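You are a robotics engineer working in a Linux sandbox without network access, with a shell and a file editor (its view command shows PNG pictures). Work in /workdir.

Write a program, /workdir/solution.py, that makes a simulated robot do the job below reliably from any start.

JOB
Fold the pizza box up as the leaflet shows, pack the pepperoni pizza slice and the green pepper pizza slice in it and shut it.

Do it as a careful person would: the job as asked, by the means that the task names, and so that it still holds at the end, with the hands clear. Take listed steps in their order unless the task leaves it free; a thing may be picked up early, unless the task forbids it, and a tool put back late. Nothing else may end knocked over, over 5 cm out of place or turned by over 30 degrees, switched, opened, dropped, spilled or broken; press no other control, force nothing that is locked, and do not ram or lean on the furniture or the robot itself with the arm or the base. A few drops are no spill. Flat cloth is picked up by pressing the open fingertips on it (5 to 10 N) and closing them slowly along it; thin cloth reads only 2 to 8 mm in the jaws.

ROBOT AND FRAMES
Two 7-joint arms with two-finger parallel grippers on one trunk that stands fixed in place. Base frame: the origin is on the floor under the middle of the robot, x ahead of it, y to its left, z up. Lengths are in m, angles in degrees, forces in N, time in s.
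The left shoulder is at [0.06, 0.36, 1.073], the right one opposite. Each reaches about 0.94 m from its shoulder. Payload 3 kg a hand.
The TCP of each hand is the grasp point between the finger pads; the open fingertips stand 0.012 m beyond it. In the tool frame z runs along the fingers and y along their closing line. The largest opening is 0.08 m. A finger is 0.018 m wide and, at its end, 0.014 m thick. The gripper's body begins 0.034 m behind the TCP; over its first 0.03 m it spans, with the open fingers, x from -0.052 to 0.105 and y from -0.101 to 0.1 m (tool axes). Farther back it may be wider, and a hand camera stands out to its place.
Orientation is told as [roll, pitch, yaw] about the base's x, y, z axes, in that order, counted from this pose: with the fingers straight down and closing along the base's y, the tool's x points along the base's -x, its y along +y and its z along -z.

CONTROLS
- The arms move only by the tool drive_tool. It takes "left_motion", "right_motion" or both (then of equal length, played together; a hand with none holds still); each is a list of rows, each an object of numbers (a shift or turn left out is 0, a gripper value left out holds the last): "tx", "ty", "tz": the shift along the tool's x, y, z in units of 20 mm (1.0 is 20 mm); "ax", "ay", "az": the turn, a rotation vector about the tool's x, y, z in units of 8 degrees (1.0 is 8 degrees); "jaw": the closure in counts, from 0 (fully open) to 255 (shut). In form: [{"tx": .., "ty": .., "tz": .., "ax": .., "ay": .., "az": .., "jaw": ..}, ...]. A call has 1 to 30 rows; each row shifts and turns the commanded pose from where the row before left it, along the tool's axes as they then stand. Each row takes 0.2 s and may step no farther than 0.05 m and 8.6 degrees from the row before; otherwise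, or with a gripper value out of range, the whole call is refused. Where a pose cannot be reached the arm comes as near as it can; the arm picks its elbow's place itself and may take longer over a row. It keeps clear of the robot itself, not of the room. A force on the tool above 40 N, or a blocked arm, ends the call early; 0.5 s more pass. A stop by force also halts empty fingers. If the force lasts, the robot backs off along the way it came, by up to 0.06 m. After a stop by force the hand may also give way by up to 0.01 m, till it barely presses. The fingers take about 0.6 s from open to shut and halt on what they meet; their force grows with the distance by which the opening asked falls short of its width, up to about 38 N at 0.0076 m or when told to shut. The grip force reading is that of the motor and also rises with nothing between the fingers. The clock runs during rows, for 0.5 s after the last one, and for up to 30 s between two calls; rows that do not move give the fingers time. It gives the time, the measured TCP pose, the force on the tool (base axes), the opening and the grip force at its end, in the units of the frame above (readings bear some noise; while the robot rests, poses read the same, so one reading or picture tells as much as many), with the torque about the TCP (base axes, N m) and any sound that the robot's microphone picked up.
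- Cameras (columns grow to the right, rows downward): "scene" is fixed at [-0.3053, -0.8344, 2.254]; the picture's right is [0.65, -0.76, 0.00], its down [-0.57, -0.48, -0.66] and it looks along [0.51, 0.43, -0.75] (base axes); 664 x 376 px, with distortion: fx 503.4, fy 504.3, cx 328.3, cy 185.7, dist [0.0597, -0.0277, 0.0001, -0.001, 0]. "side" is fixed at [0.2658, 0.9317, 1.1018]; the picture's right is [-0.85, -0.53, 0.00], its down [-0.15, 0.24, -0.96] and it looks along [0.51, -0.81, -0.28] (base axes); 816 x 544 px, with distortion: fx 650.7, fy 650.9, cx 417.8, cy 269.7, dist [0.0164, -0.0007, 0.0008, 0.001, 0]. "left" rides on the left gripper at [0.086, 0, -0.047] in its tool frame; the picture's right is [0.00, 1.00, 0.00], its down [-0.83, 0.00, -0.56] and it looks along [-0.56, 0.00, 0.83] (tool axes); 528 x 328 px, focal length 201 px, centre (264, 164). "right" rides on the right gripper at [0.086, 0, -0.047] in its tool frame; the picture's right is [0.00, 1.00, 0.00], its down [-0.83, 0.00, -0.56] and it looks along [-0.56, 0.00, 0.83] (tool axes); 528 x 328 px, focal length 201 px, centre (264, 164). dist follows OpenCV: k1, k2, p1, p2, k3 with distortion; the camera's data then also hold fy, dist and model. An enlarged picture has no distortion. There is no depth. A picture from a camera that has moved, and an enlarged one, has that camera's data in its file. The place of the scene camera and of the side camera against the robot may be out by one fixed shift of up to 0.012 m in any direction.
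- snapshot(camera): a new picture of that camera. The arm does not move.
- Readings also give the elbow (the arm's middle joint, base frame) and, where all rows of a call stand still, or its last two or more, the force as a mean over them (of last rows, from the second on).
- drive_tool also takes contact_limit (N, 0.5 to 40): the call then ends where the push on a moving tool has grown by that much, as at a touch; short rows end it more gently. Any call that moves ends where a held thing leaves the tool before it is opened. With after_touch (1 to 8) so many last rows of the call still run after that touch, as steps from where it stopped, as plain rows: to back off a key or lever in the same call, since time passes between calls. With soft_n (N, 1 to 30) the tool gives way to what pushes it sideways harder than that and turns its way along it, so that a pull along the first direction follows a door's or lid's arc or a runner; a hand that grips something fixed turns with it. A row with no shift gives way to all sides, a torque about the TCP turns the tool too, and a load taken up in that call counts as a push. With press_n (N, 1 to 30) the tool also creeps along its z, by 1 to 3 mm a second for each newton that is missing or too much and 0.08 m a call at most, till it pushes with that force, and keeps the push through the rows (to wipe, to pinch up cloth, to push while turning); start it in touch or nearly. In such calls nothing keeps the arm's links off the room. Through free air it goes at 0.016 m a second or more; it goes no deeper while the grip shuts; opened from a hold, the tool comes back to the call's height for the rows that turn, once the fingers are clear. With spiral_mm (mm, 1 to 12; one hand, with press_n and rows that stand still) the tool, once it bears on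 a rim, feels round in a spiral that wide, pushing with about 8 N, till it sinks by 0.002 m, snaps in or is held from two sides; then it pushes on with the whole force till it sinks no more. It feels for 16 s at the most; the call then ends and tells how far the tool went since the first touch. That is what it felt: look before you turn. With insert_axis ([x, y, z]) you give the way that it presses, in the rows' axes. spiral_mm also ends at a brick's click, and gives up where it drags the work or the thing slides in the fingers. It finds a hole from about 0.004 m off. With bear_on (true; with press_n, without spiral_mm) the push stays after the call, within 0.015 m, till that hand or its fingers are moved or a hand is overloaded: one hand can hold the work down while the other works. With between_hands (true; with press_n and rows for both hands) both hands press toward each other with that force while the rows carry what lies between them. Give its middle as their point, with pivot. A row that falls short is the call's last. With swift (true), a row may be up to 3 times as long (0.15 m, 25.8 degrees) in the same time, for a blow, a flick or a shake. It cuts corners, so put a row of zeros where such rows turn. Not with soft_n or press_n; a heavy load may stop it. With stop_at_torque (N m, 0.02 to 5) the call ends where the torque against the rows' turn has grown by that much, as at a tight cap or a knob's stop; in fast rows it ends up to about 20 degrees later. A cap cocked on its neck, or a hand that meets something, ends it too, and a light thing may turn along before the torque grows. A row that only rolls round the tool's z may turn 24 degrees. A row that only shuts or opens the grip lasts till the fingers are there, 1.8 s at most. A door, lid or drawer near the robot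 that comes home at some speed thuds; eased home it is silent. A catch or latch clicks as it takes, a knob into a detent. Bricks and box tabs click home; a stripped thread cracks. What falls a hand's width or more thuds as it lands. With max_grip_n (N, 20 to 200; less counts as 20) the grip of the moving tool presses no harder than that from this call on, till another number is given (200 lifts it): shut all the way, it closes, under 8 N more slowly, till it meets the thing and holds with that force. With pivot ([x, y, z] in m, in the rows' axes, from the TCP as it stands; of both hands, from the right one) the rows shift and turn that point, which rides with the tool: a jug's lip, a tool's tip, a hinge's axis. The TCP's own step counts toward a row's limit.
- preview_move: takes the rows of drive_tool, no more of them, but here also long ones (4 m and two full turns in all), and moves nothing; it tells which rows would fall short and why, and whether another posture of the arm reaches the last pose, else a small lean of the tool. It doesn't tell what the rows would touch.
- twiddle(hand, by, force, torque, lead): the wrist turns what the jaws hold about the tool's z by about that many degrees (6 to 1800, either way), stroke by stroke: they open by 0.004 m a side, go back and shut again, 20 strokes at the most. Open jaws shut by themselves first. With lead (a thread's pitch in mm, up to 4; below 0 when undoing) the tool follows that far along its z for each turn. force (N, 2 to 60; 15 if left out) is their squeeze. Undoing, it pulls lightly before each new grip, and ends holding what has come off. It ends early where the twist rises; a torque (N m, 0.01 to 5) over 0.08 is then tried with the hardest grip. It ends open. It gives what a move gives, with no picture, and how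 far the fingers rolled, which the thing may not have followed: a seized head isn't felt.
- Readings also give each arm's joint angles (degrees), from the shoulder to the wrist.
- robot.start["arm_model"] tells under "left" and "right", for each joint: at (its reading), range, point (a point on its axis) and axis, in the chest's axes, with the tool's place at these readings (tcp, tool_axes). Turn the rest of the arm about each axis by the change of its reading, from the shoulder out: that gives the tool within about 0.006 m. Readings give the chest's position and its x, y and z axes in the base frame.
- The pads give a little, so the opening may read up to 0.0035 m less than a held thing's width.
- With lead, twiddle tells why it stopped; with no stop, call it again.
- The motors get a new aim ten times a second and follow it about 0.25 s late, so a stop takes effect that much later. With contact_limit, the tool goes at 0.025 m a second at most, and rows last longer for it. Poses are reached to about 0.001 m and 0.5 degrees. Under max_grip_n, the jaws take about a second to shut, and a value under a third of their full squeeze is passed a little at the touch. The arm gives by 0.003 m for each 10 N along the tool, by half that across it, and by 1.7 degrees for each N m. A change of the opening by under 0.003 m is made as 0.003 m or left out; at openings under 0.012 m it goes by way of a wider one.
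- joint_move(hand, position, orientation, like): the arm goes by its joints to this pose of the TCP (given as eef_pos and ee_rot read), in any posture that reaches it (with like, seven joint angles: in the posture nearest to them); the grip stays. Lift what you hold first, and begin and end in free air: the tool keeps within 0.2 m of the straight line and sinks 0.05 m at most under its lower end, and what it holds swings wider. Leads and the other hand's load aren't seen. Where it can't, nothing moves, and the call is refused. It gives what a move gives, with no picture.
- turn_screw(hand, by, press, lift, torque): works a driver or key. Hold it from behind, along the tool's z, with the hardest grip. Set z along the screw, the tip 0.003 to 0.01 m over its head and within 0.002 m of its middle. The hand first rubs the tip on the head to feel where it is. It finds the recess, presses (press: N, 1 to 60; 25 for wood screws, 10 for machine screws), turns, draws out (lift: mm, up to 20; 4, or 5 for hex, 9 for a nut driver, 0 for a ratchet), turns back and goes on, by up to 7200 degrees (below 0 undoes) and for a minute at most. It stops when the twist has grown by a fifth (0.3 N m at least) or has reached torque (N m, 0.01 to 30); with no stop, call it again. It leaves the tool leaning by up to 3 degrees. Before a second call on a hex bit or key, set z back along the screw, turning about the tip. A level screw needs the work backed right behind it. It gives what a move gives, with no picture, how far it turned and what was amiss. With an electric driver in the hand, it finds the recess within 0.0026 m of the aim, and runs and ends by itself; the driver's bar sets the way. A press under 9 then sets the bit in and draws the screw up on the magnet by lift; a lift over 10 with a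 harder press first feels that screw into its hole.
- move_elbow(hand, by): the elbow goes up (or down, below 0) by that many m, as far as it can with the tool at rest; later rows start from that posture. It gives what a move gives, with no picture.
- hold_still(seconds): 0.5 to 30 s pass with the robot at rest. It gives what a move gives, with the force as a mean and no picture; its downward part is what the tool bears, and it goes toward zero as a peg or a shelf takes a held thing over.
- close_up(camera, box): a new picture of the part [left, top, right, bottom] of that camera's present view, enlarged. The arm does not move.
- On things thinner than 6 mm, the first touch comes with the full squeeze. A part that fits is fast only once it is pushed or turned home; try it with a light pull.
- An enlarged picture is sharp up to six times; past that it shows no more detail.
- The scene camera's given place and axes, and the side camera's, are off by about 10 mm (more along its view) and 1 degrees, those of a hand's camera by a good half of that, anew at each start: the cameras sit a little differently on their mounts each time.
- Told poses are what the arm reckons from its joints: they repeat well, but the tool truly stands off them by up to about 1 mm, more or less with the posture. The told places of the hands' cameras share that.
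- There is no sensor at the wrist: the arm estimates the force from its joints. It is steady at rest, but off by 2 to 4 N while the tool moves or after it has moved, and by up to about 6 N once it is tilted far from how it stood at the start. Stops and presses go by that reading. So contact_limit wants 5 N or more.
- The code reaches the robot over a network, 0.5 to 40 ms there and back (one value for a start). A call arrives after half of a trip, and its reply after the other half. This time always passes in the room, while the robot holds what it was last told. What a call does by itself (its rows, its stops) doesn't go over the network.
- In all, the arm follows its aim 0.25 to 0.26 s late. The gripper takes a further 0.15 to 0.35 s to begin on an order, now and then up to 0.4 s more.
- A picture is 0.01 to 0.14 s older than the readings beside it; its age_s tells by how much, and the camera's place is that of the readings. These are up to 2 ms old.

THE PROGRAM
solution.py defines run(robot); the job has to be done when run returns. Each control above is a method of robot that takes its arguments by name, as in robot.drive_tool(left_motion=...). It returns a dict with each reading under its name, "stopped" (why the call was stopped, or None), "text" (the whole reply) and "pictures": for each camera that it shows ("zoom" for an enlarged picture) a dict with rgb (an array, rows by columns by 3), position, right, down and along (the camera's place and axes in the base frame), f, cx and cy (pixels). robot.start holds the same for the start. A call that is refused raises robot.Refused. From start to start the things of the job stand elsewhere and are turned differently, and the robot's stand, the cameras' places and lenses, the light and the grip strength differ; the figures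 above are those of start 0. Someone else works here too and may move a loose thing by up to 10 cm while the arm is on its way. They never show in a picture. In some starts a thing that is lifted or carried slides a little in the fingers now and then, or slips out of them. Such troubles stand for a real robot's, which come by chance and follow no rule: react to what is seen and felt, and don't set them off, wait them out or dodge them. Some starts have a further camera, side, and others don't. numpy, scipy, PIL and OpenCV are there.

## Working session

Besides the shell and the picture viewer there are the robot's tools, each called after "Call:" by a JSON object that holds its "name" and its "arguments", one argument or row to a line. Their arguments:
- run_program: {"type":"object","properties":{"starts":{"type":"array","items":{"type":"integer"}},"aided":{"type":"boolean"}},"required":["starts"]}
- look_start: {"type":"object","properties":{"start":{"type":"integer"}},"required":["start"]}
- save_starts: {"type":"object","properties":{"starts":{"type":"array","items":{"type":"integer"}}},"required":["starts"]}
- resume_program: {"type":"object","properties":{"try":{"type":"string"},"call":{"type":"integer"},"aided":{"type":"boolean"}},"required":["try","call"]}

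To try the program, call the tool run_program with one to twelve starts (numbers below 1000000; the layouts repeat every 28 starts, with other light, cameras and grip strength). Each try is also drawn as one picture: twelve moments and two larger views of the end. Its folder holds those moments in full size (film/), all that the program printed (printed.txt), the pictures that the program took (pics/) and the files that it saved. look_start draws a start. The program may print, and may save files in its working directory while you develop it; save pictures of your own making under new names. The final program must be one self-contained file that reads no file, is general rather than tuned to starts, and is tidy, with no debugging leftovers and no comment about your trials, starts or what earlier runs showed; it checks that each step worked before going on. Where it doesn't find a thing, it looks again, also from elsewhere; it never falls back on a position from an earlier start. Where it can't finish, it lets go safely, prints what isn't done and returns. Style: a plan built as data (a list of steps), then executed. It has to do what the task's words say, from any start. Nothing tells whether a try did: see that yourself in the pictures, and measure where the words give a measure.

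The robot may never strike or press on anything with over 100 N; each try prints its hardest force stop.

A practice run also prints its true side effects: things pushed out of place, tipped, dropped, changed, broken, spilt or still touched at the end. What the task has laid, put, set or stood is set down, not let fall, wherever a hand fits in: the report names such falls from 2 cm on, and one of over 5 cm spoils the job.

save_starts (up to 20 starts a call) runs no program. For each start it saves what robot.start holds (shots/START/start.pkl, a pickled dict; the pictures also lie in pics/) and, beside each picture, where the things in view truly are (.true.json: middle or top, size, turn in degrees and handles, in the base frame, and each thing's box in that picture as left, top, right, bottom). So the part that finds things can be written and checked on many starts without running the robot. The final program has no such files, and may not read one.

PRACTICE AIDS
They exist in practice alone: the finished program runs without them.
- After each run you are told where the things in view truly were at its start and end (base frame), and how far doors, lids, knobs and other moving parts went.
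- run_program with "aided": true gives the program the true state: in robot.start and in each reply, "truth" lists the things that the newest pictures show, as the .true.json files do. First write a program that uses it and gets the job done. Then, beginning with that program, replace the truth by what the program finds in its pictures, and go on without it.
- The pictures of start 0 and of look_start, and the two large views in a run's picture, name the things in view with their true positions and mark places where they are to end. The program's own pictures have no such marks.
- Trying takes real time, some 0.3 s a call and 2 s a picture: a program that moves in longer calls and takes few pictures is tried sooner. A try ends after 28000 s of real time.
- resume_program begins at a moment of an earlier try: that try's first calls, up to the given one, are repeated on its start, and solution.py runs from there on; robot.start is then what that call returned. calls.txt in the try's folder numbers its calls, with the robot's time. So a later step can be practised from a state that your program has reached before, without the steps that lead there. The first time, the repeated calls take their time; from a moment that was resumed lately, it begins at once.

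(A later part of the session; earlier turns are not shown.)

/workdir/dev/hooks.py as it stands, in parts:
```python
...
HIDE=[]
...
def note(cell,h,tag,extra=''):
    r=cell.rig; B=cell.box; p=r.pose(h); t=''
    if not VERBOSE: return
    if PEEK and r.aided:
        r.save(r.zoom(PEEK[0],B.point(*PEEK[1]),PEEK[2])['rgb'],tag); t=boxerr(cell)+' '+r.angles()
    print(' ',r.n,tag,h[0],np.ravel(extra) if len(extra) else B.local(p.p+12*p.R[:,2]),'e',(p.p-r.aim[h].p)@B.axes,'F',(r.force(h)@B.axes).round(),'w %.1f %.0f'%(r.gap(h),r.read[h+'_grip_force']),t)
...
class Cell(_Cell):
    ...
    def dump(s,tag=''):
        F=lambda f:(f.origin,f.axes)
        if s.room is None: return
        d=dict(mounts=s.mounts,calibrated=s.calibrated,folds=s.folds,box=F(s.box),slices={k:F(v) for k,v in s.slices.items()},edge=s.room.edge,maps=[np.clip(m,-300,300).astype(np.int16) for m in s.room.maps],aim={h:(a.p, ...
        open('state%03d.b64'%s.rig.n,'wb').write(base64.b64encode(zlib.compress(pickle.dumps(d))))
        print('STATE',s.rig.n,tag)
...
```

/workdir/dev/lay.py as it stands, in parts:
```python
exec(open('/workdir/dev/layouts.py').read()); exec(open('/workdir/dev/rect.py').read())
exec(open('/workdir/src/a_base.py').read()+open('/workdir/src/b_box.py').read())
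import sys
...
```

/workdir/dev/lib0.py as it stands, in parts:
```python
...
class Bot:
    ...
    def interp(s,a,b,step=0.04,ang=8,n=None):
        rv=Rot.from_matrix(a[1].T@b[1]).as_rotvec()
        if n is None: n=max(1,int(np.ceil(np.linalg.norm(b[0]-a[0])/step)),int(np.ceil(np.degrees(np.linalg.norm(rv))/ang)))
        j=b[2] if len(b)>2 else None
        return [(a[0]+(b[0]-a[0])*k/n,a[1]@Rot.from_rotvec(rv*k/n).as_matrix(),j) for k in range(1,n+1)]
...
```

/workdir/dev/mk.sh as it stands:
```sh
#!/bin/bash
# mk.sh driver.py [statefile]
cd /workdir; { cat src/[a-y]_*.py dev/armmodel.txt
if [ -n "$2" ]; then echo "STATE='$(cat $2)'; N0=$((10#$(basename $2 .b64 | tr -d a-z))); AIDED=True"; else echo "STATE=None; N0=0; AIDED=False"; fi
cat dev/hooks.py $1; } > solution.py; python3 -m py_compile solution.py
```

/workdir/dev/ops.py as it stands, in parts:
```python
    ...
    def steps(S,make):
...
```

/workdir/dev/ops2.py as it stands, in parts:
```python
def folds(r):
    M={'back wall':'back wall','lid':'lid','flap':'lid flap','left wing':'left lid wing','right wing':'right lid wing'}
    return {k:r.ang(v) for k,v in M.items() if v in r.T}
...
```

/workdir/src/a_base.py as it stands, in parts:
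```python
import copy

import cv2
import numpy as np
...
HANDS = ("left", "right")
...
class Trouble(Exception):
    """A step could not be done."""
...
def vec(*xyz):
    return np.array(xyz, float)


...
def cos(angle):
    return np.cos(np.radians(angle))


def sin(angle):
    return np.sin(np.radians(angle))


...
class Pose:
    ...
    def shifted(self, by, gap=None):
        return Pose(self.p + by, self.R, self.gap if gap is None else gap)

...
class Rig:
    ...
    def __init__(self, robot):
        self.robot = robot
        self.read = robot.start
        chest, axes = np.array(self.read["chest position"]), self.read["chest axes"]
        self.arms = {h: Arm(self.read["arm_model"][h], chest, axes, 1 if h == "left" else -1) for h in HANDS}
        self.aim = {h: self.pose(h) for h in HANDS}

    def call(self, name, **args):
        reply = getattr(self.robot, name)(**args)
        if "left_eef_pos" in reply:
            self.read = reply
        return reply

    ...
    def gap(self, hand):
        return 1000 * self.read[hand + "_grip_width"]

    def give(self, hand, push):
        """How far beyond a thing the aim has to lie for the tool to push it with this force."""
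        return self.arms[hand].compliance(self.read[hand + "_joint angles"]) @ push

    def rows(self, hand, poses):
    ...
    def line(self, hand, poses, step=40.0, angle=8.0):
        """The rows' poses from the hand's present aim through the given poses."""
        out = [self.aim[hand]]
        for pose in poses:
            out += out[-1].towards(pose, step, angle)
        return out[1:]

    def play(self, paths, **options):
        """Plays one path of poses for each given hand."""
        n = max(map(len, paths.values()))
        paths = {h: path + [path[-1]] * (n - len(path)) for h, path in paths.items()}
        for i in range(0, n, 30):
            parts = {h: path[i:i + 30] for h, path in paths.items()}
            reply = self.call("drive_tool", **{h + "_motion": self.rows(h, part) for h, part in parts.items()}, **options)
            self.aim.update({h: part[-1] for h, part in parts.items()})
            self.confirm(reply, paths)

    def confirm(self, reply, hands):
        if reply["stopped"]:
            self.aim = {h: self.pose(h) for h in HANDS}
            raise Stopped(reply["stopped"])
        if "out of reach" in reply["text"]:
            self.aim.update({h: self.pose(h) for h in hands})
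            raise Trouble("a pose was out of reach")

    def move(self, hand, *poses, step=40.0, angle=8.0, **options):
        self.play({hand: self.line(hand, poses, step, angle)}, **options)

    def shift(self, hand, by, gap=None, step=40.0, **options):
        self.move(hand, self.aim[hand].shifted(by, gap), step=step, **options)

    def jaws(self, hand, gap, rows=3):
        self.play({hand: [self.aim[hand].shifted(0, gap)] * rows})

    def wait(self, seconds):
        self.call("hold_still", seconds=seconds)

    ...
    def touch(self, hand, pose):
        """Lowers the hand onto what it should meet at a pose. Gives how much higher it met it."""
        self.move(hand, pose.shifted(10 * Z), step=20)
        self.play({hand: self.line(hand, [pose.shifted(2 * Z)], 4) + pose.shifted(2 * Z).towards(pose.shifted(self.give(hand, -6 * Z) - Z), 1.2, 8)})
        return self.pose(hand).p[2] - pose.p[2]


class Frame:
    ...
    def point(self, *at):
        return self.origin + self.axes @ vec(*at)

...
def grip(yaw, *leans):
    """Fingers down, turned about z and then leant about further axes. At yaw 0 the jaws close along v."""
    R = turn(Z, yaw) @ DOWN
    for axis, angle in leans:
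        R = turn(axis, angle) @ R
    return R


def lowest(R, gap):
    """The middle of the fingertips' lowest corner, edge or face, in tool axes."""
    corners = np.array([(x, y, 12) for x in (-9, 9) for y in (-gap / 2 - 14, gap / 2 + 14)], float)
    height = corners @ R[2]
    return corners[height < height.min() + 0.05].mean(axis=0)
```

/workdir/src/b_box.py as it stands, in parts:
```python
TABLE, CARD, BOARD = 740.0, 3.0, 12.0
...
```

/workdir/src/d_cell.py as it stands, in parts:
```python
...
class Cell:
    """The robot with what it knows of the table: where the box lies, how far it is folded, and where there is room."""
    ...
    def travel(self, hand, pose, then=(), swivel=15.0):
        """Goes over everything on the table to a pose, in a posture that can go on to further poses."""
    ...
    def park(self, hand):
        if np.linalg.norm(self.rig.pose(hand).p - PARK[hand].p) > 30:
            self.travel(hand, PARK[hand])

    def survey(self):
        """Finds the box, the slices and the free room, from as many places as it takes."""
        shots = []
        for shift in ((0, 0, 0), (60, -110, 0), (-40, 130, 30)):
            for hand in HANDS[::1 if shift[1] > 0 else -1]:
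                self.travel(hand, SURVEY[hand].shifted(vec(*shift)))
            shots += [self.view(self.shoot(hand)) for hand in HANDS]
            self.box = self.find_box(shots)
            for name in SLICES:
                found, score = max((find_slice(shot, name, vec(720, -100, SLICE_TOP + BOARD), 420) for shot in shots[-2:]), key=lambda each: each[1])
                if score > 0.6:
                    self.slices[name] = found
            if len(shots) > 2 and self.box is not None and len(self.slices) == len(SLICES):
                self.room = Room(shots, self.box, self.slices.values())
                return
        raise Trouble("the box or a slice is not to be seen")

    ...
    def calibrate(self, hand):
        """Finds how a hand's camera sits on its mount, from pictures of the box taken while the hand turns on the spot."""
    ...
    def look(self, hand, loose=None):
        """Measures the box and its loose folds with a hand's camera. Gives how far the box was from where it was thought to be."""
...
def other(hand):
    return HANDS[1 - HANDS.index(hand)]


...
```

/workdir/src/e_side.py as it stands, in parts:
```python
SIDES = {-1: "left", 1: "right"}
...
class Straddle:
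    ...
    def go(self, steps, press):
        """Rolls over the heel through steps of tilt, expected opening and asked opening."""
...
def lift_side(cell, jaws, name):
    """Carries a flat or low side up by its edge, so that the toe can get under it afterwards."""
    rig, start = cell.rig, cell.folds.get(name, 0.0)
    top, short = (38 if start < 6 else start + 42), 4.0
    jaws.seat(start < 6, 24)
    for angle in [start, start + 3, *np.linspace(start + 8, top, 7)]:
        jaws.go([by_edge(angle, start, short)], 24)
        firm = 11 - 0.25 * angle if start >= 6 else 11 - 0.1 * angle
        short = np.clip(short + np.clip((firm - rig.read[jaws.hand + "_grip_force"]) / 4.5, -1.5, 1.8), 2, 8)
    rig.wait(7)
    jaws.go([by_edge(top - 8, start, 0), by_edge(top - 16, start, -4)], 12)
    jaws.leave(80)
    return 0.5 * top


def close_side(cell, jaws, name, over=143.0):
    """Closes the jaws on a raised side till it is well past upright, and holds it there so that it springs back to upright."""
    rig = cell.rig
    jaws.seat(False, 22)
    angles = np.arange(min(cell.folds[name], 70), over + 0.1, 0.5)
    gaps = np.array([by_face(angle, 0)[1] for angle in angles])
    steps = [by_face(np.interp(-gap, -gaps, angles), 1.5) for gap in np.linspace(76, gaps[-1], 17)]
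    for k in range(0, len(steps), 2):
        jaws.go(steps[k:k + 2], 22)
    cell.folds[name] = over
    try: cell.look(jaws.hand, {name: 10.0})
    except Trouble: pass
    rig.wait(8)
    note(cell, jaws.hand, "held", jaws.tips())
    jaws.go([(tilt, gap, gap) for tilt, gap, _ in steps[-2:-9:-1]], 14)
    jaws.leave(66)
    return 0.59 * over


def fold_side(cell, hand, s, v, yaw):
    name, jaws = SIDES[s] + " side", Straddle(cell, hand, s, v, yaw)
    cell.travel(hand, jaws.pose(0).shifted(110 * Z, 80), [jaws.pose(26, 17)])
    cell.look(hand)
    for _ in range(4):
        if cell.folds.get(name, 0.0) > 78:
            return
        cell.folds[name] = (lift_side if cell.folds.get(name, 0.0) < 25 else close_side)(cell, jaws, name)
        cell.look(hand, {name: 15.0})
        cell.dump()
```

View /workdir/dev/a.png

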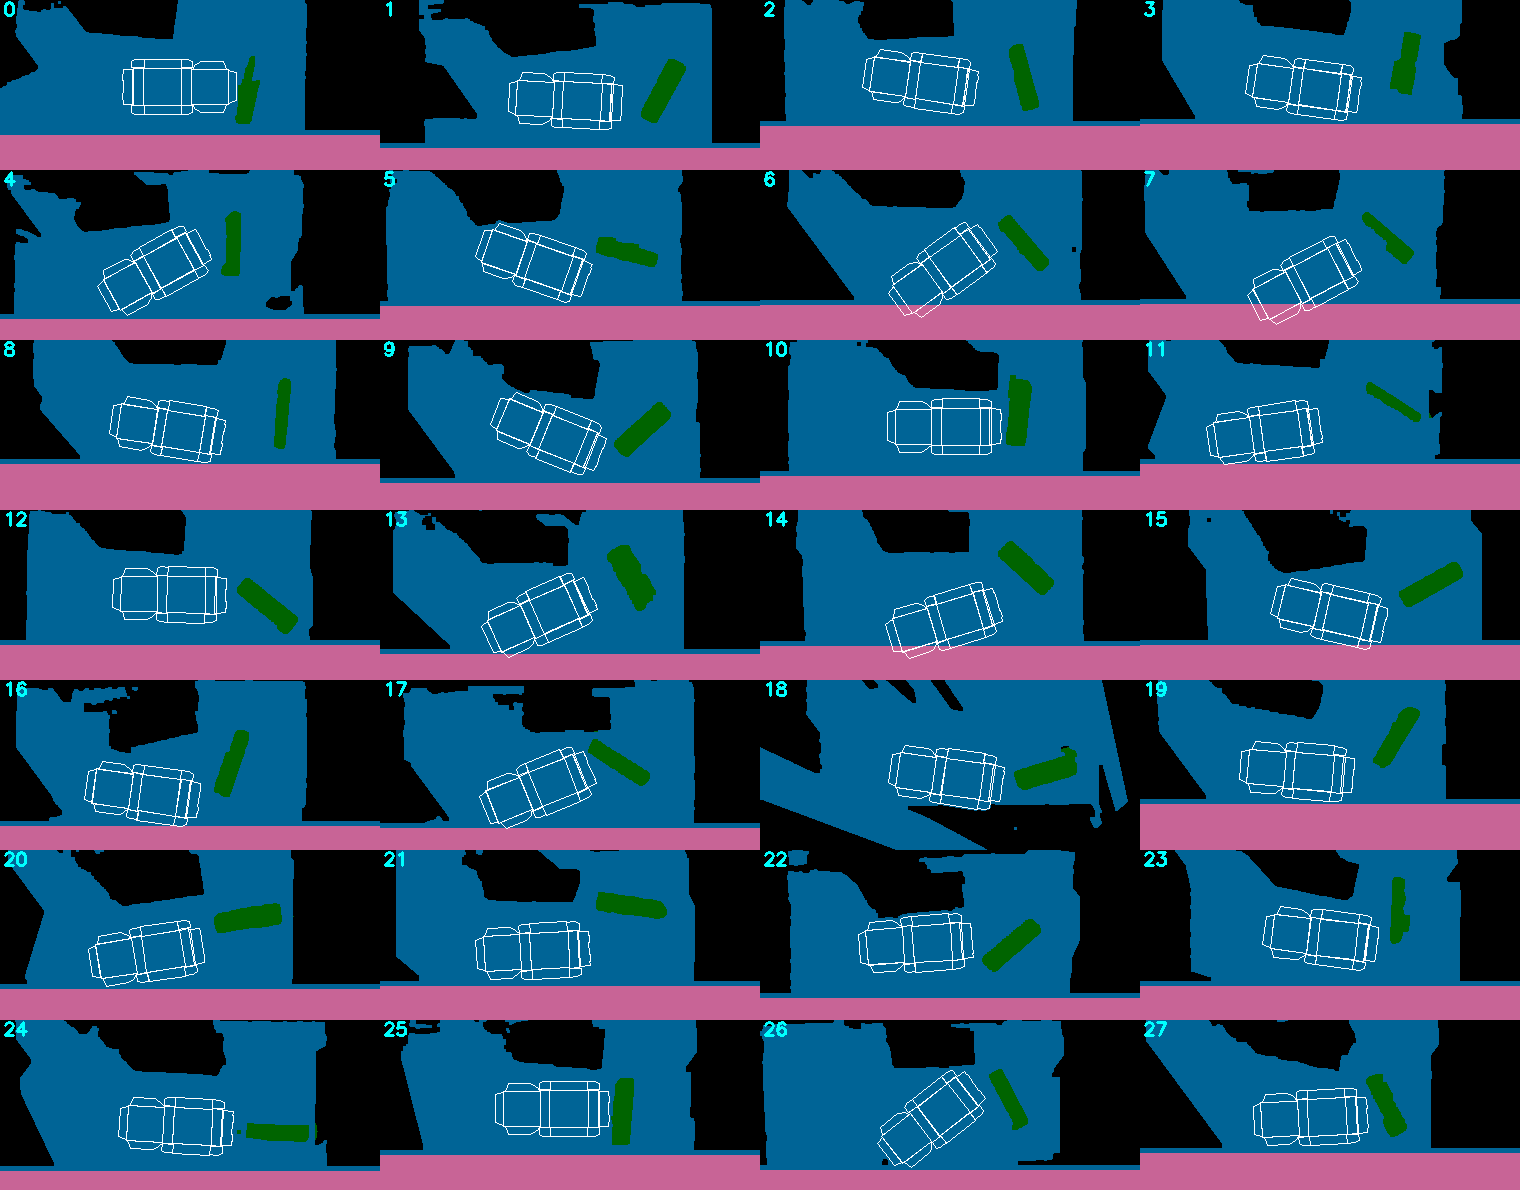

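```bash
cd /workdir; for e in 13 14 16 22 23 24 25; do echo "--- $e"; cat dev/e$e.py; done
```

```text
--- 13
def run(robot):
    r=Rig(robot); B=r.look('s'); K,F='left','right'
    r.shift(K,B.way(0,100,40))
    r.aim[F]=r.pose(F)
    letgo(r,F,r.pose(F),60); B=r.look('s')
    hp=hold(r,F,B,(0,-125,3),grip(180,(U,20)),20,20,60); r.st(F)
    for s in(-1,1):
        fold_ear(r,r.B,K,s,1)
    letgo(r,F,hp,80); r.shift(F,B.way(0,-60,0))
    hp=hold(r,K,r.B,(0,135,3),grip(0,(U,-20)),20,20,70); r.st(K)
    for s in(-1,1):
        fold_ear(r,r.B,F,s,-1)
    r.shift(F,B.way(-50,-100,40))
    r.look('end',cams=('scene','side'))
--- 14
HIDE[:]=["back ear"]
def run(robot):
    r=Rig(robot); B=r.look('s'); K,F='left','right'
    r.shift(F,B.way(0,-30,40))
    letgo(r,K,r.pose(K),70); B=r.look('s')
    pinch_side(r,B,K); B=r.look('pinched')
    front(r,B,F)
    r.shift(F,0*Z,40); r.shift(F,B.way(0,0,60)); r.shift(F,B.way(0,-100,0))
    r.look('end',cams=('scene','side'))
--- 16
HIDE[:]=["back ear"]
def run(robot):
    r=Rig(robot); r.B=Frame((640,86,740),-3); B=r.look('s',cams=('side',)); K,F='left','right'
    r.aim[F]=B.pose((-50,-91,11),grip(180))
    r.st(F)
    def go(v,z,l,tag=''):
        r.move(F,B.pose((-50,v,z),grip(180,(U,l))),angle=2,step=2); r.st(F,(v,z,l)); r.look('rock',(0,-90,40),110,('side',))
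        t=r.T; print('     ',[t[k]['now'] for k in('front wall','wall top','inner wall')])
    for v,z,l in((-88,13,0),(-86,14,6),(-86,14,12),(-86,15,18),(-86,15,24),(-86,14,12),(-86,14,0),(-86,14,-8),(-84,16,8),(-84,16,20),(-90,12,0)):
        go(v,z,l)
    r.shift(F,0*Z,40); r.look('end',cams=('side',))
--- 22
HIDE[:]=["ear","front wall","inner","top","side"]
def run(robot):
    r=Rig(robot); r.B=Frame((640,86,740),-3); B=r.look('s'); K,F='left','right'
    r.shift(K,Z*60); r.move(K,r.aim[K].shifted(B.way(0,200,0)))
    grab_tray(r,B,F); B=r.look('held')
    raise_lid(r,B,K,F)
    G=Frame((620,150,740),20); move_tray(r,B,F,G); press_tray(r,G,F); B=r.look('moved',(0,100,90),230)
    f={'back wall':50,'lid':5}
    for s,n in((1,'right wing'),(-1,'left wing')):
        pinch_fold(r,G,K,n,(s*105,290),tool(-(cos(30)*V+s*sin(30)*U),V),97,f)
    pinch_fold(r,G,K,'flap',(5,349),tool(-(cos(20)*V+sin(20)*U),U),113,{'back wall':45,'lid':3})
    r.travel(K,Pose((480,480,1050),grip(0)))
    G2=Frame((620,150,740),80); move_tray(r,G,F,G2); r.shift(F,0*Z,30); r.shift(F,Z*80); B=r.look('moved',(0,100,90),230)
    pack2(r,r.B,F,'green pepper pizza slice',41)
    pack2(r,r.B,F,'pepperoni pizza slice',-31)
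--- 23
HIDE[:]=["ear","front wall","inner","top","side"]
def run(robot):
    r=Rig(robot); r.B=B=Frame((645,120,740),80); K,F='left','right'
    press_tray(r,B,F); r.look('moved',(0,100,90),230)
    f=folds(r); print(f)
    WT=lambda s,t=70: tool(-(cos(t)*V+s*sin(t)*U),V)
    P=grasp_panel(r,B,K,'right wing',(102,282),WT(1),f,100); bend(r,K,P,100,other=F); release(r,K); r.look('rest',(0,200,110),180)
    r.shift(F,0*Z,30); r.shift(F,Z*80); r.travel(F,Pose((450,-250,1000),grip(90)))
    G=lambda gap=None,z=28: B.pose((91.5,-20,z),grip(90),gap=gap)
    r.travel(K,G(30,120)); r.move(K,G(),step=15); r.shift(K,0*Z,0); r.call('hold_still',seconds=1); r.shift(K,r.give(K,-8*Z),step=2); r.st(K,'hold')
    r.look('held',(0,200,110),180); f=folds(r)
    P=grasp_panel(r,B,F,'left wing',(-102,282),WT(-1),f,100); bend(r,F,P,100,other=K); release(r,F); r.look('rest',(0,200,110),180)
    r.shift(K,0*Z,30); r.shift(K,Z*80); r.travel(K,Pose((480,520,1050),grip(0))); B=r.look('free',(0,100,90),230)
    pack2(r,B,F,'green pepper pizza slice',41)
    pack2(r,B,F,'pepperoni pizza slice',-31)
--- 24
HIDE[:]=["ear","front wall","inner","top","side"]
def run(robot):
    r=Rig(robot); r.B=B=Frame((646,120.6,740),80.1); K,F='left','right'
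    r.move(F,r.aim[F].shifted(vec(0,-250,30)))
    tuck(r,B,30,57)
    r.play({h:r.line(h,[back(r.aim[h],40)],8) for h in HANDS}); r.look('free',(0,50,110),200,('side','scene'))
    r.call('hold_still',seconds=10); r.look('free',(0,50,110),200,('side','scene'))
--- 25
HIDE[:]=["ear","front wall","inner","top","side"]
def run(robot):
    r=Rig(robot); r.B=B=Frame((648,120.7,740),80); K,F='left','right'
    r.travel(F,BLOCK(B,35,200)); r.move(F,BLOCK(B,35,110),BLOCK(B,25)); r.move(F,BLOCK(B,0.5),step=6); r.st(F,'block')
    finish(r,B,K)
```

```bash
cd /workdir; ls runs/041_start1 | tr '\n' ' ' | head -c 600; echo; cat runs/041_start1/log.txt | cut -c1-200 | tail -32
```

```text
calls.txt film film.png log.txt pics printed.txt rec.pkl solution.py v01_s.png v02_free.png 
LOOK 2 s [639.6  85.8] -2.6 t 0 0.742 
LOOK 8 free [639.6  86.2] -2.6 t 0 0.741 
SHORT 11 right hand out of reach, approached as far as the arm can: row 3 (row 3: joint 7 at its end (1 is at the shoulder); short by 0.022 m and 0.0 degrees)
```

```bash
cd /workdir; grep -l -i "click\|SOUND" runs/0[3-4]*/log.txt; for r in 037 038 039 040; do echo "== $r"; tail -3 runs/${r}_start1/calls.txt | cut -c1-100; sed -n '/^def run/,$p' runs/${r}_start1/solution.py | head -8; done; d=$(grep -l -i "click\|SOUND" runs/0[3-4]*/log.txt | head -1); cut -c1-170 $d | tail -50
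```

```text
runs/040_start1/log.txt
== 037
176 305.8 s drive_tool
177 305.8 s close_up
178 305.9 s close_up
def run(robot):
    r=Rig(robot); B=r.look('s'); K,F='left','right'
    r.shift(F,B.way(0,-30,40))
    letgo(r,K,r.pose(K),70); B=r.look('s')
    pinch_side(r,B,K); B=r.look('pinched')
    front(r,B,F)
    r.shift(F,0*Z,40); r.shift(F,B.way(0,0,60)); r.shift(F,B.way(0,-100,0))
    r.look('end',cams=('scene','side'))
== 038
181 316.7 s drive_tool
182 316.8 s close_up
183 316.9 s close_up
def run(robot):
    r=Rig(robot); B=r.look('s'); K,F='left','right'
    r.shift(F,B.way(0,-30,40))
    letgo(r,K,r.pose(K),70); B=r.look('s')
    pinch_side(r,B,K); B=r.look('pinched')
    front(r,B,F)
    r.shift(F,0*Z,40); r.shift(F,B.way(0,0,60)); r.shift(F,B.way(0,-100,0))
    r.look('end',cams=('scene','side'))
== 039
191 326.8 s drive_tool
192 326.9 s close_up
193 327.0 s close_up
def run(robot):
    r=Rig(robot); B=r.look('s'); K,F='left','right'
    r.shift(F,B.way(0,-30,40))
    letgo(r,K,r.pose(K),70); B=r.look('s')
    pinch_side(r,B,K); B=r.look('pinched')
    front(r,B,F)
    r.shift(F,0*Z,40); r.shift(F,B.way(0,0,60)); r.shift(F,B.way(0,-100,0))
    r.look('end',cams=('scene','side'))
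== 040
206 339.0 s close_up
207 340.9 s drive_tool
208 340.9 s close_up
def run(robot):
    r=Rig(robot); r.B=Frame((640,86,740),-3); B=r.look('s',cams=('side',)); K,F='left','right'
    r.aim[F]=B.pose((-50,-91,11),grip(180))
    r.st(F)
    def go(v,z,l,tag=''):
        r.move(F,B.pose((-50,v,z),grip(180,(U,l))),angle=2,step=2); r.st(F,(v,z,l)); r.look('rock',(0,-90,40),110,('side',))
        t=r.T; print('     ',[t[k]['now'] for k in('front wall','wall top','inner wall')])
    for v,z,l in((-88,13,0),(-86,14,6),(-86,14,12),(-86,15,18),(-86,15,24),(-86,14,12),(-86,14,0),(-86,14,-8),(-84,16,8),(-84,16,20),(-90,12,0)):
LOOK 2 s [639.2  83.8] -3.0 t 0 0.741 fwall=89 innerwall=70 Lfear=90 Lside=90 Rfear=90 Rside=90 walltop=91
  2  r tip [-49.1 -87.6  14.5] err [0.9 3.3 3.5] F [-1.2  5.4  9.7] w 21.1 17.6 cl (78, 20)
  3 (-88, 13, 0) r tip [-48.9 -87.1  14.6] err [1.1 0.8 1.6] F [-0.5  2.2  5. ] w 20.7 17.5 cl (77, 19)
LOOK 4 rock [639.2  84.4] -2.9 t 0 0.741 fwall=89 innerwall=71 Lfear=90 Lside=90 Rfear=90 Rside=89 walltop=91
      [88.7, 90.6, 71.0]
  5 (-86, 14, 6) r tip [-48.8 -87.7  14.8] err [ 1.3 -1.2  0.8] F [ 1.4 -1.4  7. ] w 17.2 14.5 cl (91, 27)
LOOK 6 rock [639.6  85.6] -2.7 t 0 0.741 fwall=89 innerwall=86 Lfear=90 Lside=90 Rfear=90 Rside=89 walltop=81
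      [88.7, 81.0, 85.5]
  7 (-86, 14, 12) r tip [-49.4 -89.1  15. ] err [ 1.4 -1.4  1.1] F [-0.2 -1.   6.9] w 15.2 20.8 cl (106, 34)
LOOK 8 rock [639.6  86.4] -2.7 t 0 0.742 fwall=89 innerwall=94 Lfear=90 Lside=90 Rfear=90 Rside=88 walltop=76
      [88.9, 75.7, 94.1]
  9 (-86, 15, 18) r tip [-49.2 -89.6  15.8] err [ 1.5 -1.1  0.9] F [2.2 2.2 4.3] w 16.4 21.5 cl (120, 40)
LOOK 10 rock [639.6  86.4] -2.7 t 0 0.742 fwall=89 innerwall=98 Lfear=90 Lside=90 Rfear=90 Rside=88 walltop=74
      [89.0, 73.5, 97.9]
  11 (-86, 15, 24) r tip [-49.2 -89.4  16. ] err [ 1.5 -0.7  1.1] F [1.4 2.4 7. ] w 16.8 20.6 cl (133, 47)
LOOK 12 rock [639.6  86.4] -2.7 t 0 0.742 fwall=90 innerwall=108 Lfear=90 Lside=90 Rfear=90 Rside=88 walltop=70
      [89.8, 69.6, 108.5]
  13 (-86, 14, 12) r tip [-49.3 -90.9  14.1] err [ 1.4 -2.4  0.2] F [ 1.4 -0.6  3.5] w 12.9 19.1 cl (108, 36)
LOOK 14 rock [639.6  86.6] -2.7 t 0 0.742 fwall=90 innerwall=109 Lfear=90 Lside=90 Rfear=90 Rside=88 walltop=70
      [89.8, 69.6, 109.0]
  15 (-86, 14, 0) r tip [-49.  -91.2  12.7] err [ 1.7 -2.7 -1.3] F [ 2.4 -5.5  0.1] w 9.7 12.9 cl (78, 22)
LOOK 16 rock [639.6  88.2] -2.6 t 0 0.742 fwall=90 innerwall=110 Lfear=90 Lside=90 Rfear=90 Rside=88 walltop=68
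      [90.5, 68.5, 110.0]
  17 (-86, 14, -8) r tip [-48.7 -93.8  12.5] err [ 2.2 -3.9 -1.5] F [ 0.6 -6.8  1. ] w 10.5 21.0 cl (58, 13)
LOOK 18 rock [640.   88.8] -2.4 t 0 0.742 fwall=90 innerwall=102 Lfear=90 Lside=90 Rfear=90 Rside=89 walltop=78
      [90.5, 78.1, 102.3]
  19 (-84, 16, 8) r tip [-49.8 -92.4  13.5] err [ 1.6 -3.6 -2.5] F [ 4.9 -5.  -1.3] w 10.5 20.9 cl (97, 31)
LOOK 20 rock [639.6  88.2] -2.6 t 0 0.742 fwall=90 innerwall=106 Lfear=90 Lside=90 Rfear=90 Rside=89 walltop=74
      [89.8, 74.3, 105.9]
  21 (-84, 16, 20) r tip [-49.7 -90.5  15.1] err [ 1.1 -2.2 -0.8] F [ 2.9 -2.1 -1.2] w 14.8 21.4 cl (125, 41)
LOOK 22 rock [639.4  87.6] -2.7 t 0 0.742 fwall=90 innerwall=108 Lfear=90 Lside=90 Rfear=90 Rside=89 walltop=73
      [89.8, 72.7, 107.5]
SOUND 23 heard: click, click
  23 (-90, 12, 0) r tip [-49.3 -94.1  12.7] err [ 1.1 -0.6  0.7] F [ 1.6 -0.4  3.1] w 9.4 20.9 cl (79, 24)
LOOK 24 rock [639.4  86.6] -2.7 t 0 0.742 fwall=90 innerwall=100 Lfear=90 Lside=90 Rfear=90 Rside=89 walltop=80
      [89.7, 80.4, 100.0]
LOOK 26 end [639.6  85.8] -2.6 t 0 0.742 fwall=90 innerwall=99 Lfear=90 Lside=90 Rfear=90 Rside=89 walltop=80
```

```bash
cd /workdir; cut -c1-150 runs/039_start1/log.txt | sed 's/Lfear=[0-9]* //; s/Rfear=[0-9]* //; s/ t 0 0.74[0-9]//' | tail -42
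```

```text
LOOK 2 s [639.2  83.6] -2.9 Lside=80 Rside=81
LOOK 6 s [638.   84.4] -2.9 Lside=80 Rside=81
  11 pinch l tip [-91.1  69.9  27.6] err [ 0.4 -0.1 -0.4] F [-0.1  0.4 -0.5] w 2.7 21.3 cl (264, 246)
  12 press l tip [-91.3  69.5  27.4] err [ 2.  -0.7  5.1] F [-0.9 -0.2 12.9] w 2.7 20.8 cl (264, 245)
LOOK 13 pinched [639.   84.4] -2.9 Lside=90 Rside=81
  20 near r tip [ -49.1 -226.7    0.3] err [ 0.2 -0.1  0.5] F [ 1.3  1.4 -0.2] w 19.9 0.0 cl (197, 155)
  21 push r tip [ -50.6 -222.7    0.1] err [ 1.  -4.6  1.1] F [ 2.2 -9.5  3.3] w 17.5 0.0 cl (193, 150)
  22 stroke r tip [ -51.3 -212.2   37.9] err [ 0.3 -2.6  0.1] F [ 1.1 -6.  -2.4] w 18.3 0.0 cl (179, 143)
LOOK 23 stroke [639.   86.2] -3.1 fwall=12 innerwall=10 Lside=90 Rside=81 walltop=10
LOOK 25 back [639.2  86.4] -2.9 Lside=90 Rside=81
  26 push r tip [ -50.3 -224.     0. ] err [ 1.2 -2.3  1.3] F [ 1.9 -3.7  2.5] w 18.7 0.0 cl (194, 151)
  27 lift r tip [ -49.9 -190.7   63.7] err [ 1.1 -0.3  0.3] F [ 0.7  0.1 -4.7] w 19.9 0.0 cl (214, 155)
LOOK 29 l45 [639.4  86.4] -2.7 fwall=36 innerwall=9 Lside=90 Rside=81 walltop=10
  30 up r tip [ -49.5 -120.8   83.4] err [ 1.7 -0.   2.3] F [-0.8 -0.4  3.3] w 19.9 0.1 cl (156, 94)
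LOOK 31 l90 [639.6  86.4] -2.7 fwall=64 innerwall=13 Lside=90 Rside=81 walltop=36
  32 over r tip [-48.7 -96.7  52.4] err [2.  0.  2.8] F [1.1 1.6 4.4] w 58.5 1.4 cl (169, 89)
LOOK 33 over [639.6  86.2] -2.6 fwall=84 innerwall=11 Lside=90 Rside=81 walltop=51
  34 s r tip [-48.9 -85.   53.3] err [ 1.9 -2.   2.3] F [ 1.8 -3.3  0.7] w 41.7 0.2 cl (158, 79)
LOOK 35 s [639.8  86.2] -2.4 fwall=91 innerwall=11 Lside=90 Rside=81 walltop=50
  36 s r tip [-48.9 -80.8  48.1] err [ 2.4 -1.4  3.6] F [ 2.6 -3.7  6.2] w 41.7 0.1 cl (112, 38)
LOOK 37 s [639.8  86.4] -2.6 fwall=91 innerwall=22 Lside=90 Rside=84 walltop=64
  38 s r tip [-49.6 -78.   39.5] err [1.5 0.7 2.5] F [0.2 0.2 3.1] w 42.1 0.0 cl (61, 8)
LOOK 39 s [639.8  86.4] -2.6 fwall=91 innerwall=36 Lside=90 Rside=87 walltop=74
  40 s r tip [-49.6 -80.4  31. ] err [1.5 0.7 3. ] F [0.5 0.9 3.1] w 38.2 0.2 cl (66, 13)
LOOK 41 s [639.8  86.2] -2.4 fwall=90 innerwall=36 Lside=90 Rside=89 walltop=89
STOP 42 stopped in row 6 (right hand): the held thing left the tool; the commanded pose is now the measured one
  42 s r tip [-50.  -83.9  27.8] err [0. 0. 0.] F [-0.1  0.8  0.9] w 30.8 1.2 cl (69, 15)
LOOK 43 s [639.6  86.2] -2.6 fwall=88 innerwall=41 Lside=90 Rside=90 walltop=96
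  44 s r tip [-50.1 -87.9  14.9] err [0.8 1.6 1.9] F [-0.5  3.7  6.1] w 23.4 2.5 cl (74, 17)
LOOK 45 s [639.2  85.4] -2.9 fwall=89 innerwall=61 Lside=90 Rside=90 walltop=97
  46 s r tip [-49.5 -88.5  14.6] err [0.6 3.3 3.6] F [-0.   6.9  8.3] w 21.5 18.4 cl (77, 19)
LOOK 47 s [639.2  84.2] -3.0 fwall=89 innerwall=68 Lside=90 Rside=90 walltop=93
  49 shut r tip [-49.2 -88.   14.6] err [0.7 2.8 3.6] F [-0.4  6.2  7.5] w 21.1 18.6 cl (78, 20)
LOOK 50 shut [639.2  83.8] -3.0 fwall=89 innerwall=70 Lside=90 Rside=90 walltop=91
  51 6 r tip [-49.4 -89.2  14.8] err [0.5 1.9 2. ] F [-0.   7.7  5. ] w 16.8 14.0 cl (93, 28)
LOOK 52 rock [639.2  83.8] -3.0 fwall=89 innerwall=86 Lside=90 Rside=89 walltop=80
  53 12 r tip [-49.5 -90.3  14.4] err [0.4 1.  1. ] F [0.6 6.5 4.9] w 15.2 20.7 cl (107, 35)
LOOK 54 rock [639.   83.6] -3.2 fwall=89 innerwall=95 Lside=90 Rside=89 walltop=75
  55 0 r tip [-48.8 -90.1  14.6] err [0.7 0.7 2.6] F [-0.   5.4  7.5] w 14.8 20.6 cl (79, 21)
LOOK 56 rock [639.2  84.2] -3.0 fwall=89 innerwall=96 Lside=90 Rside=88 walltop=74
LOOK 61 end [640.2  85.8] -2.4 fwall=51 innerwall=55 Lside=90 Rside=85 walltop=55
```

View /workdir/runs/040_start1/film.png

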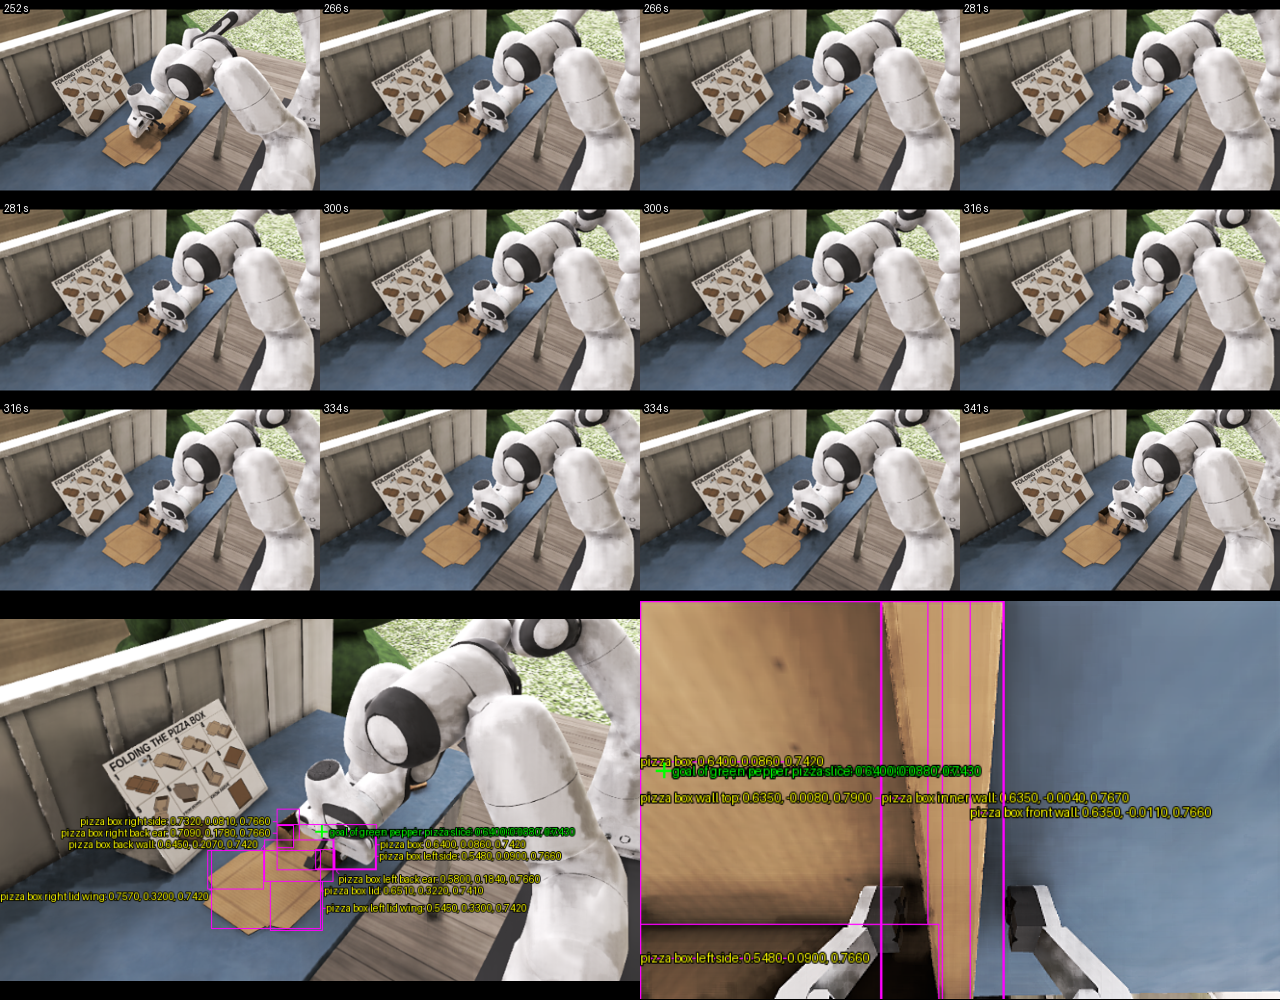

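```bash
cd /workdir; python3 - <<'EOF'
s=open('src/a_base.py').read()
s=s.replace("import copy\n","import copy\nimport re\n")
old=s[s.index('    def play(self'):s.index('    def confirm')]
new='''    def play(self, paths, **options):
        """Plays one path of poses for each given hand. Card that springs out of the jaws does not end it."""
        n = max(map(len, paths.values()))
        paths = {h: path + [path[-1]] * (n - len(path)) for h, path in paths.items()}
        parts = {h: path[:30] for h, path in paths.items()}
        reply = self.call("drive_tool", **{h + "_motion": self.rows(h, part) for h, part in parts.items()}, **options)
        self.aim.update({h: part[-1] for h, part in parts.items()})
        if "held thing" in (reply["stopped"] or "") and self.patience > 0:
            row = min(int(re.search(r"row (\\d+)", reply["stopped"]).group(1)), n - 1)
            rest = {h: paths[h][row:] if h in paths else [self.aim[h].shifted(0)] for h in HANDS}
            self.aim, self.patience = {h: self.pose(h) for h in HANDS}, self.patience - 1
            self.play({h: self.line(h, path[:1], 10, 4) for h, path in rest.items()}, **options)
            return self.play({h: rest[h] for h in paths}, **options)
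        self.confirm(reply, paths)
        if n > 30:
            self.play({h: path[30:] for h, path in paths.items()}, **options)

'''
s=s.replace(old,new)
s=s.replace('''        self.aim = {h: self.pose(h) for h in HANDS}

    def call(self, name, **args):
        reply = getattr(self.robot, name)(**args)
''','''        self.aim = {h: self.pose(h) for h in HANDS}
        self.clicks, self.patience = 0, 10

    def call(self, name, **args):
        reply = getattr(self.robot, name)(**args)
        self.clicks += sum(line.count("click") for line in reply["text"].splitlines() if "heard" in line)
''')
s+='''

def between(keys, step):
    """Rows of numbers from key to key, changing by no more than a step."""
    keys = np.array(keys, float)
    return [a + (b - a) * k for a, b in zip(keys, keys[1:]) for k in np.linspace(0, 1, int(np.max(np.abs(b - a) / step)) + 2)[1:]]


def stepped(make, keys):
    """A path through keys along which the opening changes in steps that the jaws can follow."""
    path = []
    for a, b in zip(np.array(keys, float), np.array(keys[1:], float)):
        first, last = make(*a), make(*b)
        n = max(1, round(abs(first.gap - last.gap) / 4), int(np.linalg.norm(first.p - last.p) / 12))
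        for k in range(1, n + 1):
            path += [make(*(a + (b - a) * (k - lag) / n)).shifted(0, make(*(a + (b - a) * k / n)).gap) for lag in (0.7, 0.3, 0)]
    return path
'''
open('src/a_base.py','w').write(s)
s=open('src/e_side.py').read()
s=s.replace("top, short = (38 if start < 6 else start + 42), 4.0","top, short = (38 if start < 6 else min(start + 52, 70)), 4.0")
s=s.replace("*np.linspace(start + 8, top, 7)]","*np.linspace(start + 8, top, int(top - start) // 5)]")
s=s.replace('''    cell.folds[name] = over
    try: cell.look(jaws.hand, {name: 10.0})
    except Trouble: pass
''','''    jaws.go([(*steps[-1][:2], steps[-1][1] - 5.5)], 22)
''')
s=s.replace("< 25 else close_side","< 24 else close_side").replace("        cell.dump()\n","")
open('src/e_side.py','w').write(s)
EOF
cat > src/f_tray.py <<'EOF'


class Pinch:
    """A hold on a standing side by its faces."""

    def __init__(self, hand, s, v, yaw, lean):
        self.hand, self.s, self.v, self.yaw, self.lean, self.angle = hand, s, v, yaw, lean, 90.0

    def pose(self, box, gap=None):
        at = (self.s * (91.5 + 26 * cos(self.angle)), self.v, 1.5 + 26 * sin(self.angle))
        return box.pose(at, grip(self.yaw, (U, self.lean), (V, self.s * (90 - self.angle))), gap=gap)

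    def take(self, cell, then=()):
        rig, name = cell.rig, SIDES[self.s] + " side"
        self.angle = min(cell.folds[name], 90)
        cell.travel(self.hand, self.pose(cell.box, 40).shifted(90 * Z), [self.pose(box) for box in (cell.box, *then)])
        cell.look(self.hand)
        rig.move(self.hand, self.pose(cell.box).shifted(35 * Z), self.pose(cell.box), step=15)
        rig.jaws(self.hand, 0, 6)
        if not 0.8 < rig.gap(self.hand) < 6:
            raise Trouble("the jaws missed the %s" % name)

    def press(self, cell, force):
        cell.rig.move(self.hand, self.pose(cell.box).shifted(cell.rig.give(self.hand, -force * Z)), step=2)

    def carry(self, cell, boxes):
        cell.rig.move(self.hand, *(self.pose(box).shifted(0.5 * Z) for box in boxes), step=15, angle=5)
        cell.box = boxes[-1]

    def release(self, cell):
        cell.rig.move(self.hand, self.pose(cell.box), step=3)
        cell.rig.jaws(self.hand, 30, 4)
        cell.rig.shift(self.hand, 90 * Z, step=20)


def hold_pose(box, e):
    """A fingertip on the flat wall at the front (e = -1) or back (e = 1) end."""
    R = grip(90 - 90 * e, (U, -20 * e))
    return box.pose((0, 5 + 130 * e, CARD), R, lowest(R, 20), 20)


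def ear_pose(box, s, e, angle, side=84.0):
    """The shut fingers against the outer face of an ear, and the way they push."""
    R = grip(90 + 90 * s, (U, -17 * e), (V, 7 * s))
    up, inward = vec(s * cos(side), 0, sin(side)), vec(-s * sin(side), 0, cos(side))
    along, normal = e * V * cos(angle) + inward * sin(angle), inward * cos(angle) - e * V * sin(angle)
    thickness = max(R @ vec(x, y, 0) @ normal for x in (-9, 9) for y in (-14, 14))
    at = vec(s * 91.5, e * 93.2, 1.5) + 11.5 * up + 36 * along - (1.5 + thickness) * normal
    return box.pose((*at[:2], 13 + 36 * along[2]), R, gap=0), box.way(*normal)


def fold_ears(cell, e, over=145.0):
    """One hand holds the blank down while the other pushes the two ears at one end round past square."""
    rig, hand = cell.rig, HANDS[e < 0]
    holder = other(hand)
    cell.aside(hand)
    cell.travel(holder, hold_pose(cell.box, -e).shifted(100 * Z))
    cell.look(holder)
    rise = rig.touch(holder, hold_pose(cell.box, -e))
    rig.move(holder, hold_pose(cell.box, -e).shifted(rise * Z + rig.give(holder, -20 * Z)), step=2)
    for s in SIDES:
        name, side = "%s %s ear" % (SIDES[s], "front" if e < 0 else "back"), SIDES[s] + " side"
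        if cell.folds.get(name, 0.0) > 70:
            continue

        def at(angle, push=0.0):
            pose, way = ear_pose(cell.box, s, e, angle, cell.folds[side])
            return pose.shifted(rig.give(hand, push * way))

        start = cell.folds.get(name, 0.0) - 20
        cell.travel(hand, at(start).shifted(70 * Z), [at(over)])
        cell.look(hand)
        rig.move(hand, at(start).shifted(45 * Z), at(start), step=15)
        rig.move(hand, *(at(angle, 1.2) for angle in np.linspace(start + 8, over, 18)), step=10)
        rig.wait(8)
        note(cell, hand, name)
        rig.move(hand, *(at(angle) for angle in np.linspace(over - 8, 66, 7)), at(66).shifted(80 * Z), step=12)
        cell.folds[name] = 0.59 * over
        cell.look(hand, {name: 12.0})
    rig.shift(holder, rig.give(holder, 20 * Z) + 2 * Z, step=4)
    rig.shift(holder, 100 * Z)


LANE, LIFT = -50.0, 50.0
FRONT_PINCH = Pinch("left", -1, 62, -90, -25)


def front_toe(box, v, z, gap, lean):
    """The pose with the back of the finger that is nearer to the lid at a point."""
    return box.pose((LANE, v, z), grip(180, (U, lean)), (0, -gap / 2 - 14, 12), gap)


def front_pad(box, v, z, gap, lean):
    """The pose with the tip of the other finger's pad at a point."""
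    return box.pose((LANE, v, z), grip(180, (U, lean)), (0, gap / 2, 12), gap)


def front_edge(box, angle, overlap, raised=0.0):
    """The back of the leaning finger against the front end's edge, when that has been swung up by an angle."""
    length = 104.3 - min(0.12 * angle, 1.5) - np.clip(0.4 * (angle - 45), 0, 12) - overlap
    under = np.interp(angle, (45, 70), (10, 0))
    return front_toe(box, -96.5 - length * cos(angle) - 1.5 * sin(angle) + under * sin(22),
                     raised + length * sin(angle) - under * cos(22), 20, 22)


def roll_front(cell):
    """Swings the front wall up, rolls its inner half over the ears and rocks it till its tabs click into the base."""
    rig, pinch, hand = cell.rig, FRONT_PINCH, "right"
    cell.aside(hand)
    pinch.take(cell)
    box, raised = cell.box, LIFT - 5
    cell.travel(hand, front_edge(box, 0, -25, raised).shifted(50 * Z), [front_pad(box, -99, 13, 22, 0)])
    pinch.angle = 90.0
    rig.move(pinch.hand, pinch.pose(box), pinch.pose(box).shifted(LIFT * Z), step=8, angle=3)
    rig.move(hand, front_edge(box, 0, -25, raised), front_edge(box, 0, -5, raised), step=15)
    note(cell, hand, "near")
    rig.move(hand, front_edge(box, 0, 2.5, raised), step=2)
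    note(cell, hand, "edge")
    drops = np.linspace(2.5, LIFT, 20)
    angles = np.degrees(np.arcsin(drops * raised / LIFT / 100))
    rig.play({pinch.hand: [pinch.pose(box).shifted((LIFT - drop) * Z) for drop in drops],
              hand: [front_edge(box, angle, min(2.5 + angle / 4, 5), raised * (1 - drop / LIFT)) for drop, angle in zip(drops, angles)]})
    pinch.press(cell, 12)
    note(cell, hand, "down")
    rig.move(hand, *(front_edge(box, angle, np.interp(angle, (26, 70), (5, 0))) for angle in range(30, 91, 4)))
    note(cell, hand, "up")
    cell.folds["front wall"] = 60.0
    rig.play({hand: stepped(lambda *key: front_toe(box, *key), [(-97, 93, 20, 22), (-78, 88, 40, 30), (-61, 76, 58, 38)])})
    note(cell, hand, "over")
    keys = [(-118, 32, 58, 38), (-98, 38, 42, 38), (-98, 38, 42, 18), (-98, 37, 42, 0), (-98.5, 28, 38, 0), (-99, 20, 30, 0), (-99, 13, 22, 0)]
    rig.move(hand, *stepped(lambda *key: front_pad(box, *key), keys), step=10, angle=4)
    note(cell, hand, "rolled")
    rig.jaws(hand, 0, 6)
    before = rig.clicks
    for _ in range(4):
        middle = -98 + rig.gap(hand) / 2
        for keys in ([(middle, 22, 0), (-91, 23, 12), (-93, 24, 24)], [(-93, 24, 24), (-93, 22, 10), (-93, 21, 0)], [(-93, 21, 0), (-93, 17, -4)]):
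            rig.move(hand, *(box.pose((LANE, v, z), grip(180, (U, lean)), (0, 0, 3.5)) for v, z, lean in between(keys, (1, 0.7, 2))))
            note(cell, hand, "rock")
        if rig.clicks - before >= 2:
            break
    rig.jaws(hand, 40, 4)
    rig.move(hand, front_pad(box, -125, 120, 40, 10), step=20)
    pinch.release(cell)
    cell.folds.update({"front wall": 90.0, "wall top": 80.0, "inner wall": 100.0, "left front ear": 90.0, "right front ear": 90.0,
                       "left side": 90.0, "right side": 90.0})
    cell.look(hand, {"front wall": 15.0})
EOF
python3 - <<'EOF'
s=open('/workdir/src/d_cell.py').read()
s=s.replace('''    def survey(self):''','''    def aside(self, hand):
        """Makes sure that a hand is out of the other's way."""
        if np.linalg.norm((self.rig.pose(hand).p - self.box.origin)[:2]) < 330:
            self.park(hand)

    def survey(self):''')
open('/workdir/src/d_cell.py','w').write(s)
EOF
cat > dev/e32.py <<'EOF'
def run(robot):
    global PEEK
    c=Cell(robot)
    PEEK=('scene',(0,0,30),200)
    fold_side(c,'left',1,50,-90); c.dump('sides')
    c.calibrate('right'); c.dump('cal')
    fold_ears(c,1); c.dump('back ears')
    fold_ears(c,-1); c.dump('front ears')
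    PEEK=('side',(0,-100,40),140); HIDE[:]=['back ear']
    roll_front(c); c.dump('front')
EOF
dev/mk.sh dev/e32.py runs/067_start1/state149.b64; tail -3 runs/067_start1/calls.txt
```

```text
147 210.6 s drive_tool
148 212.3 s drive_tool
149 212.3 s snapshot
```

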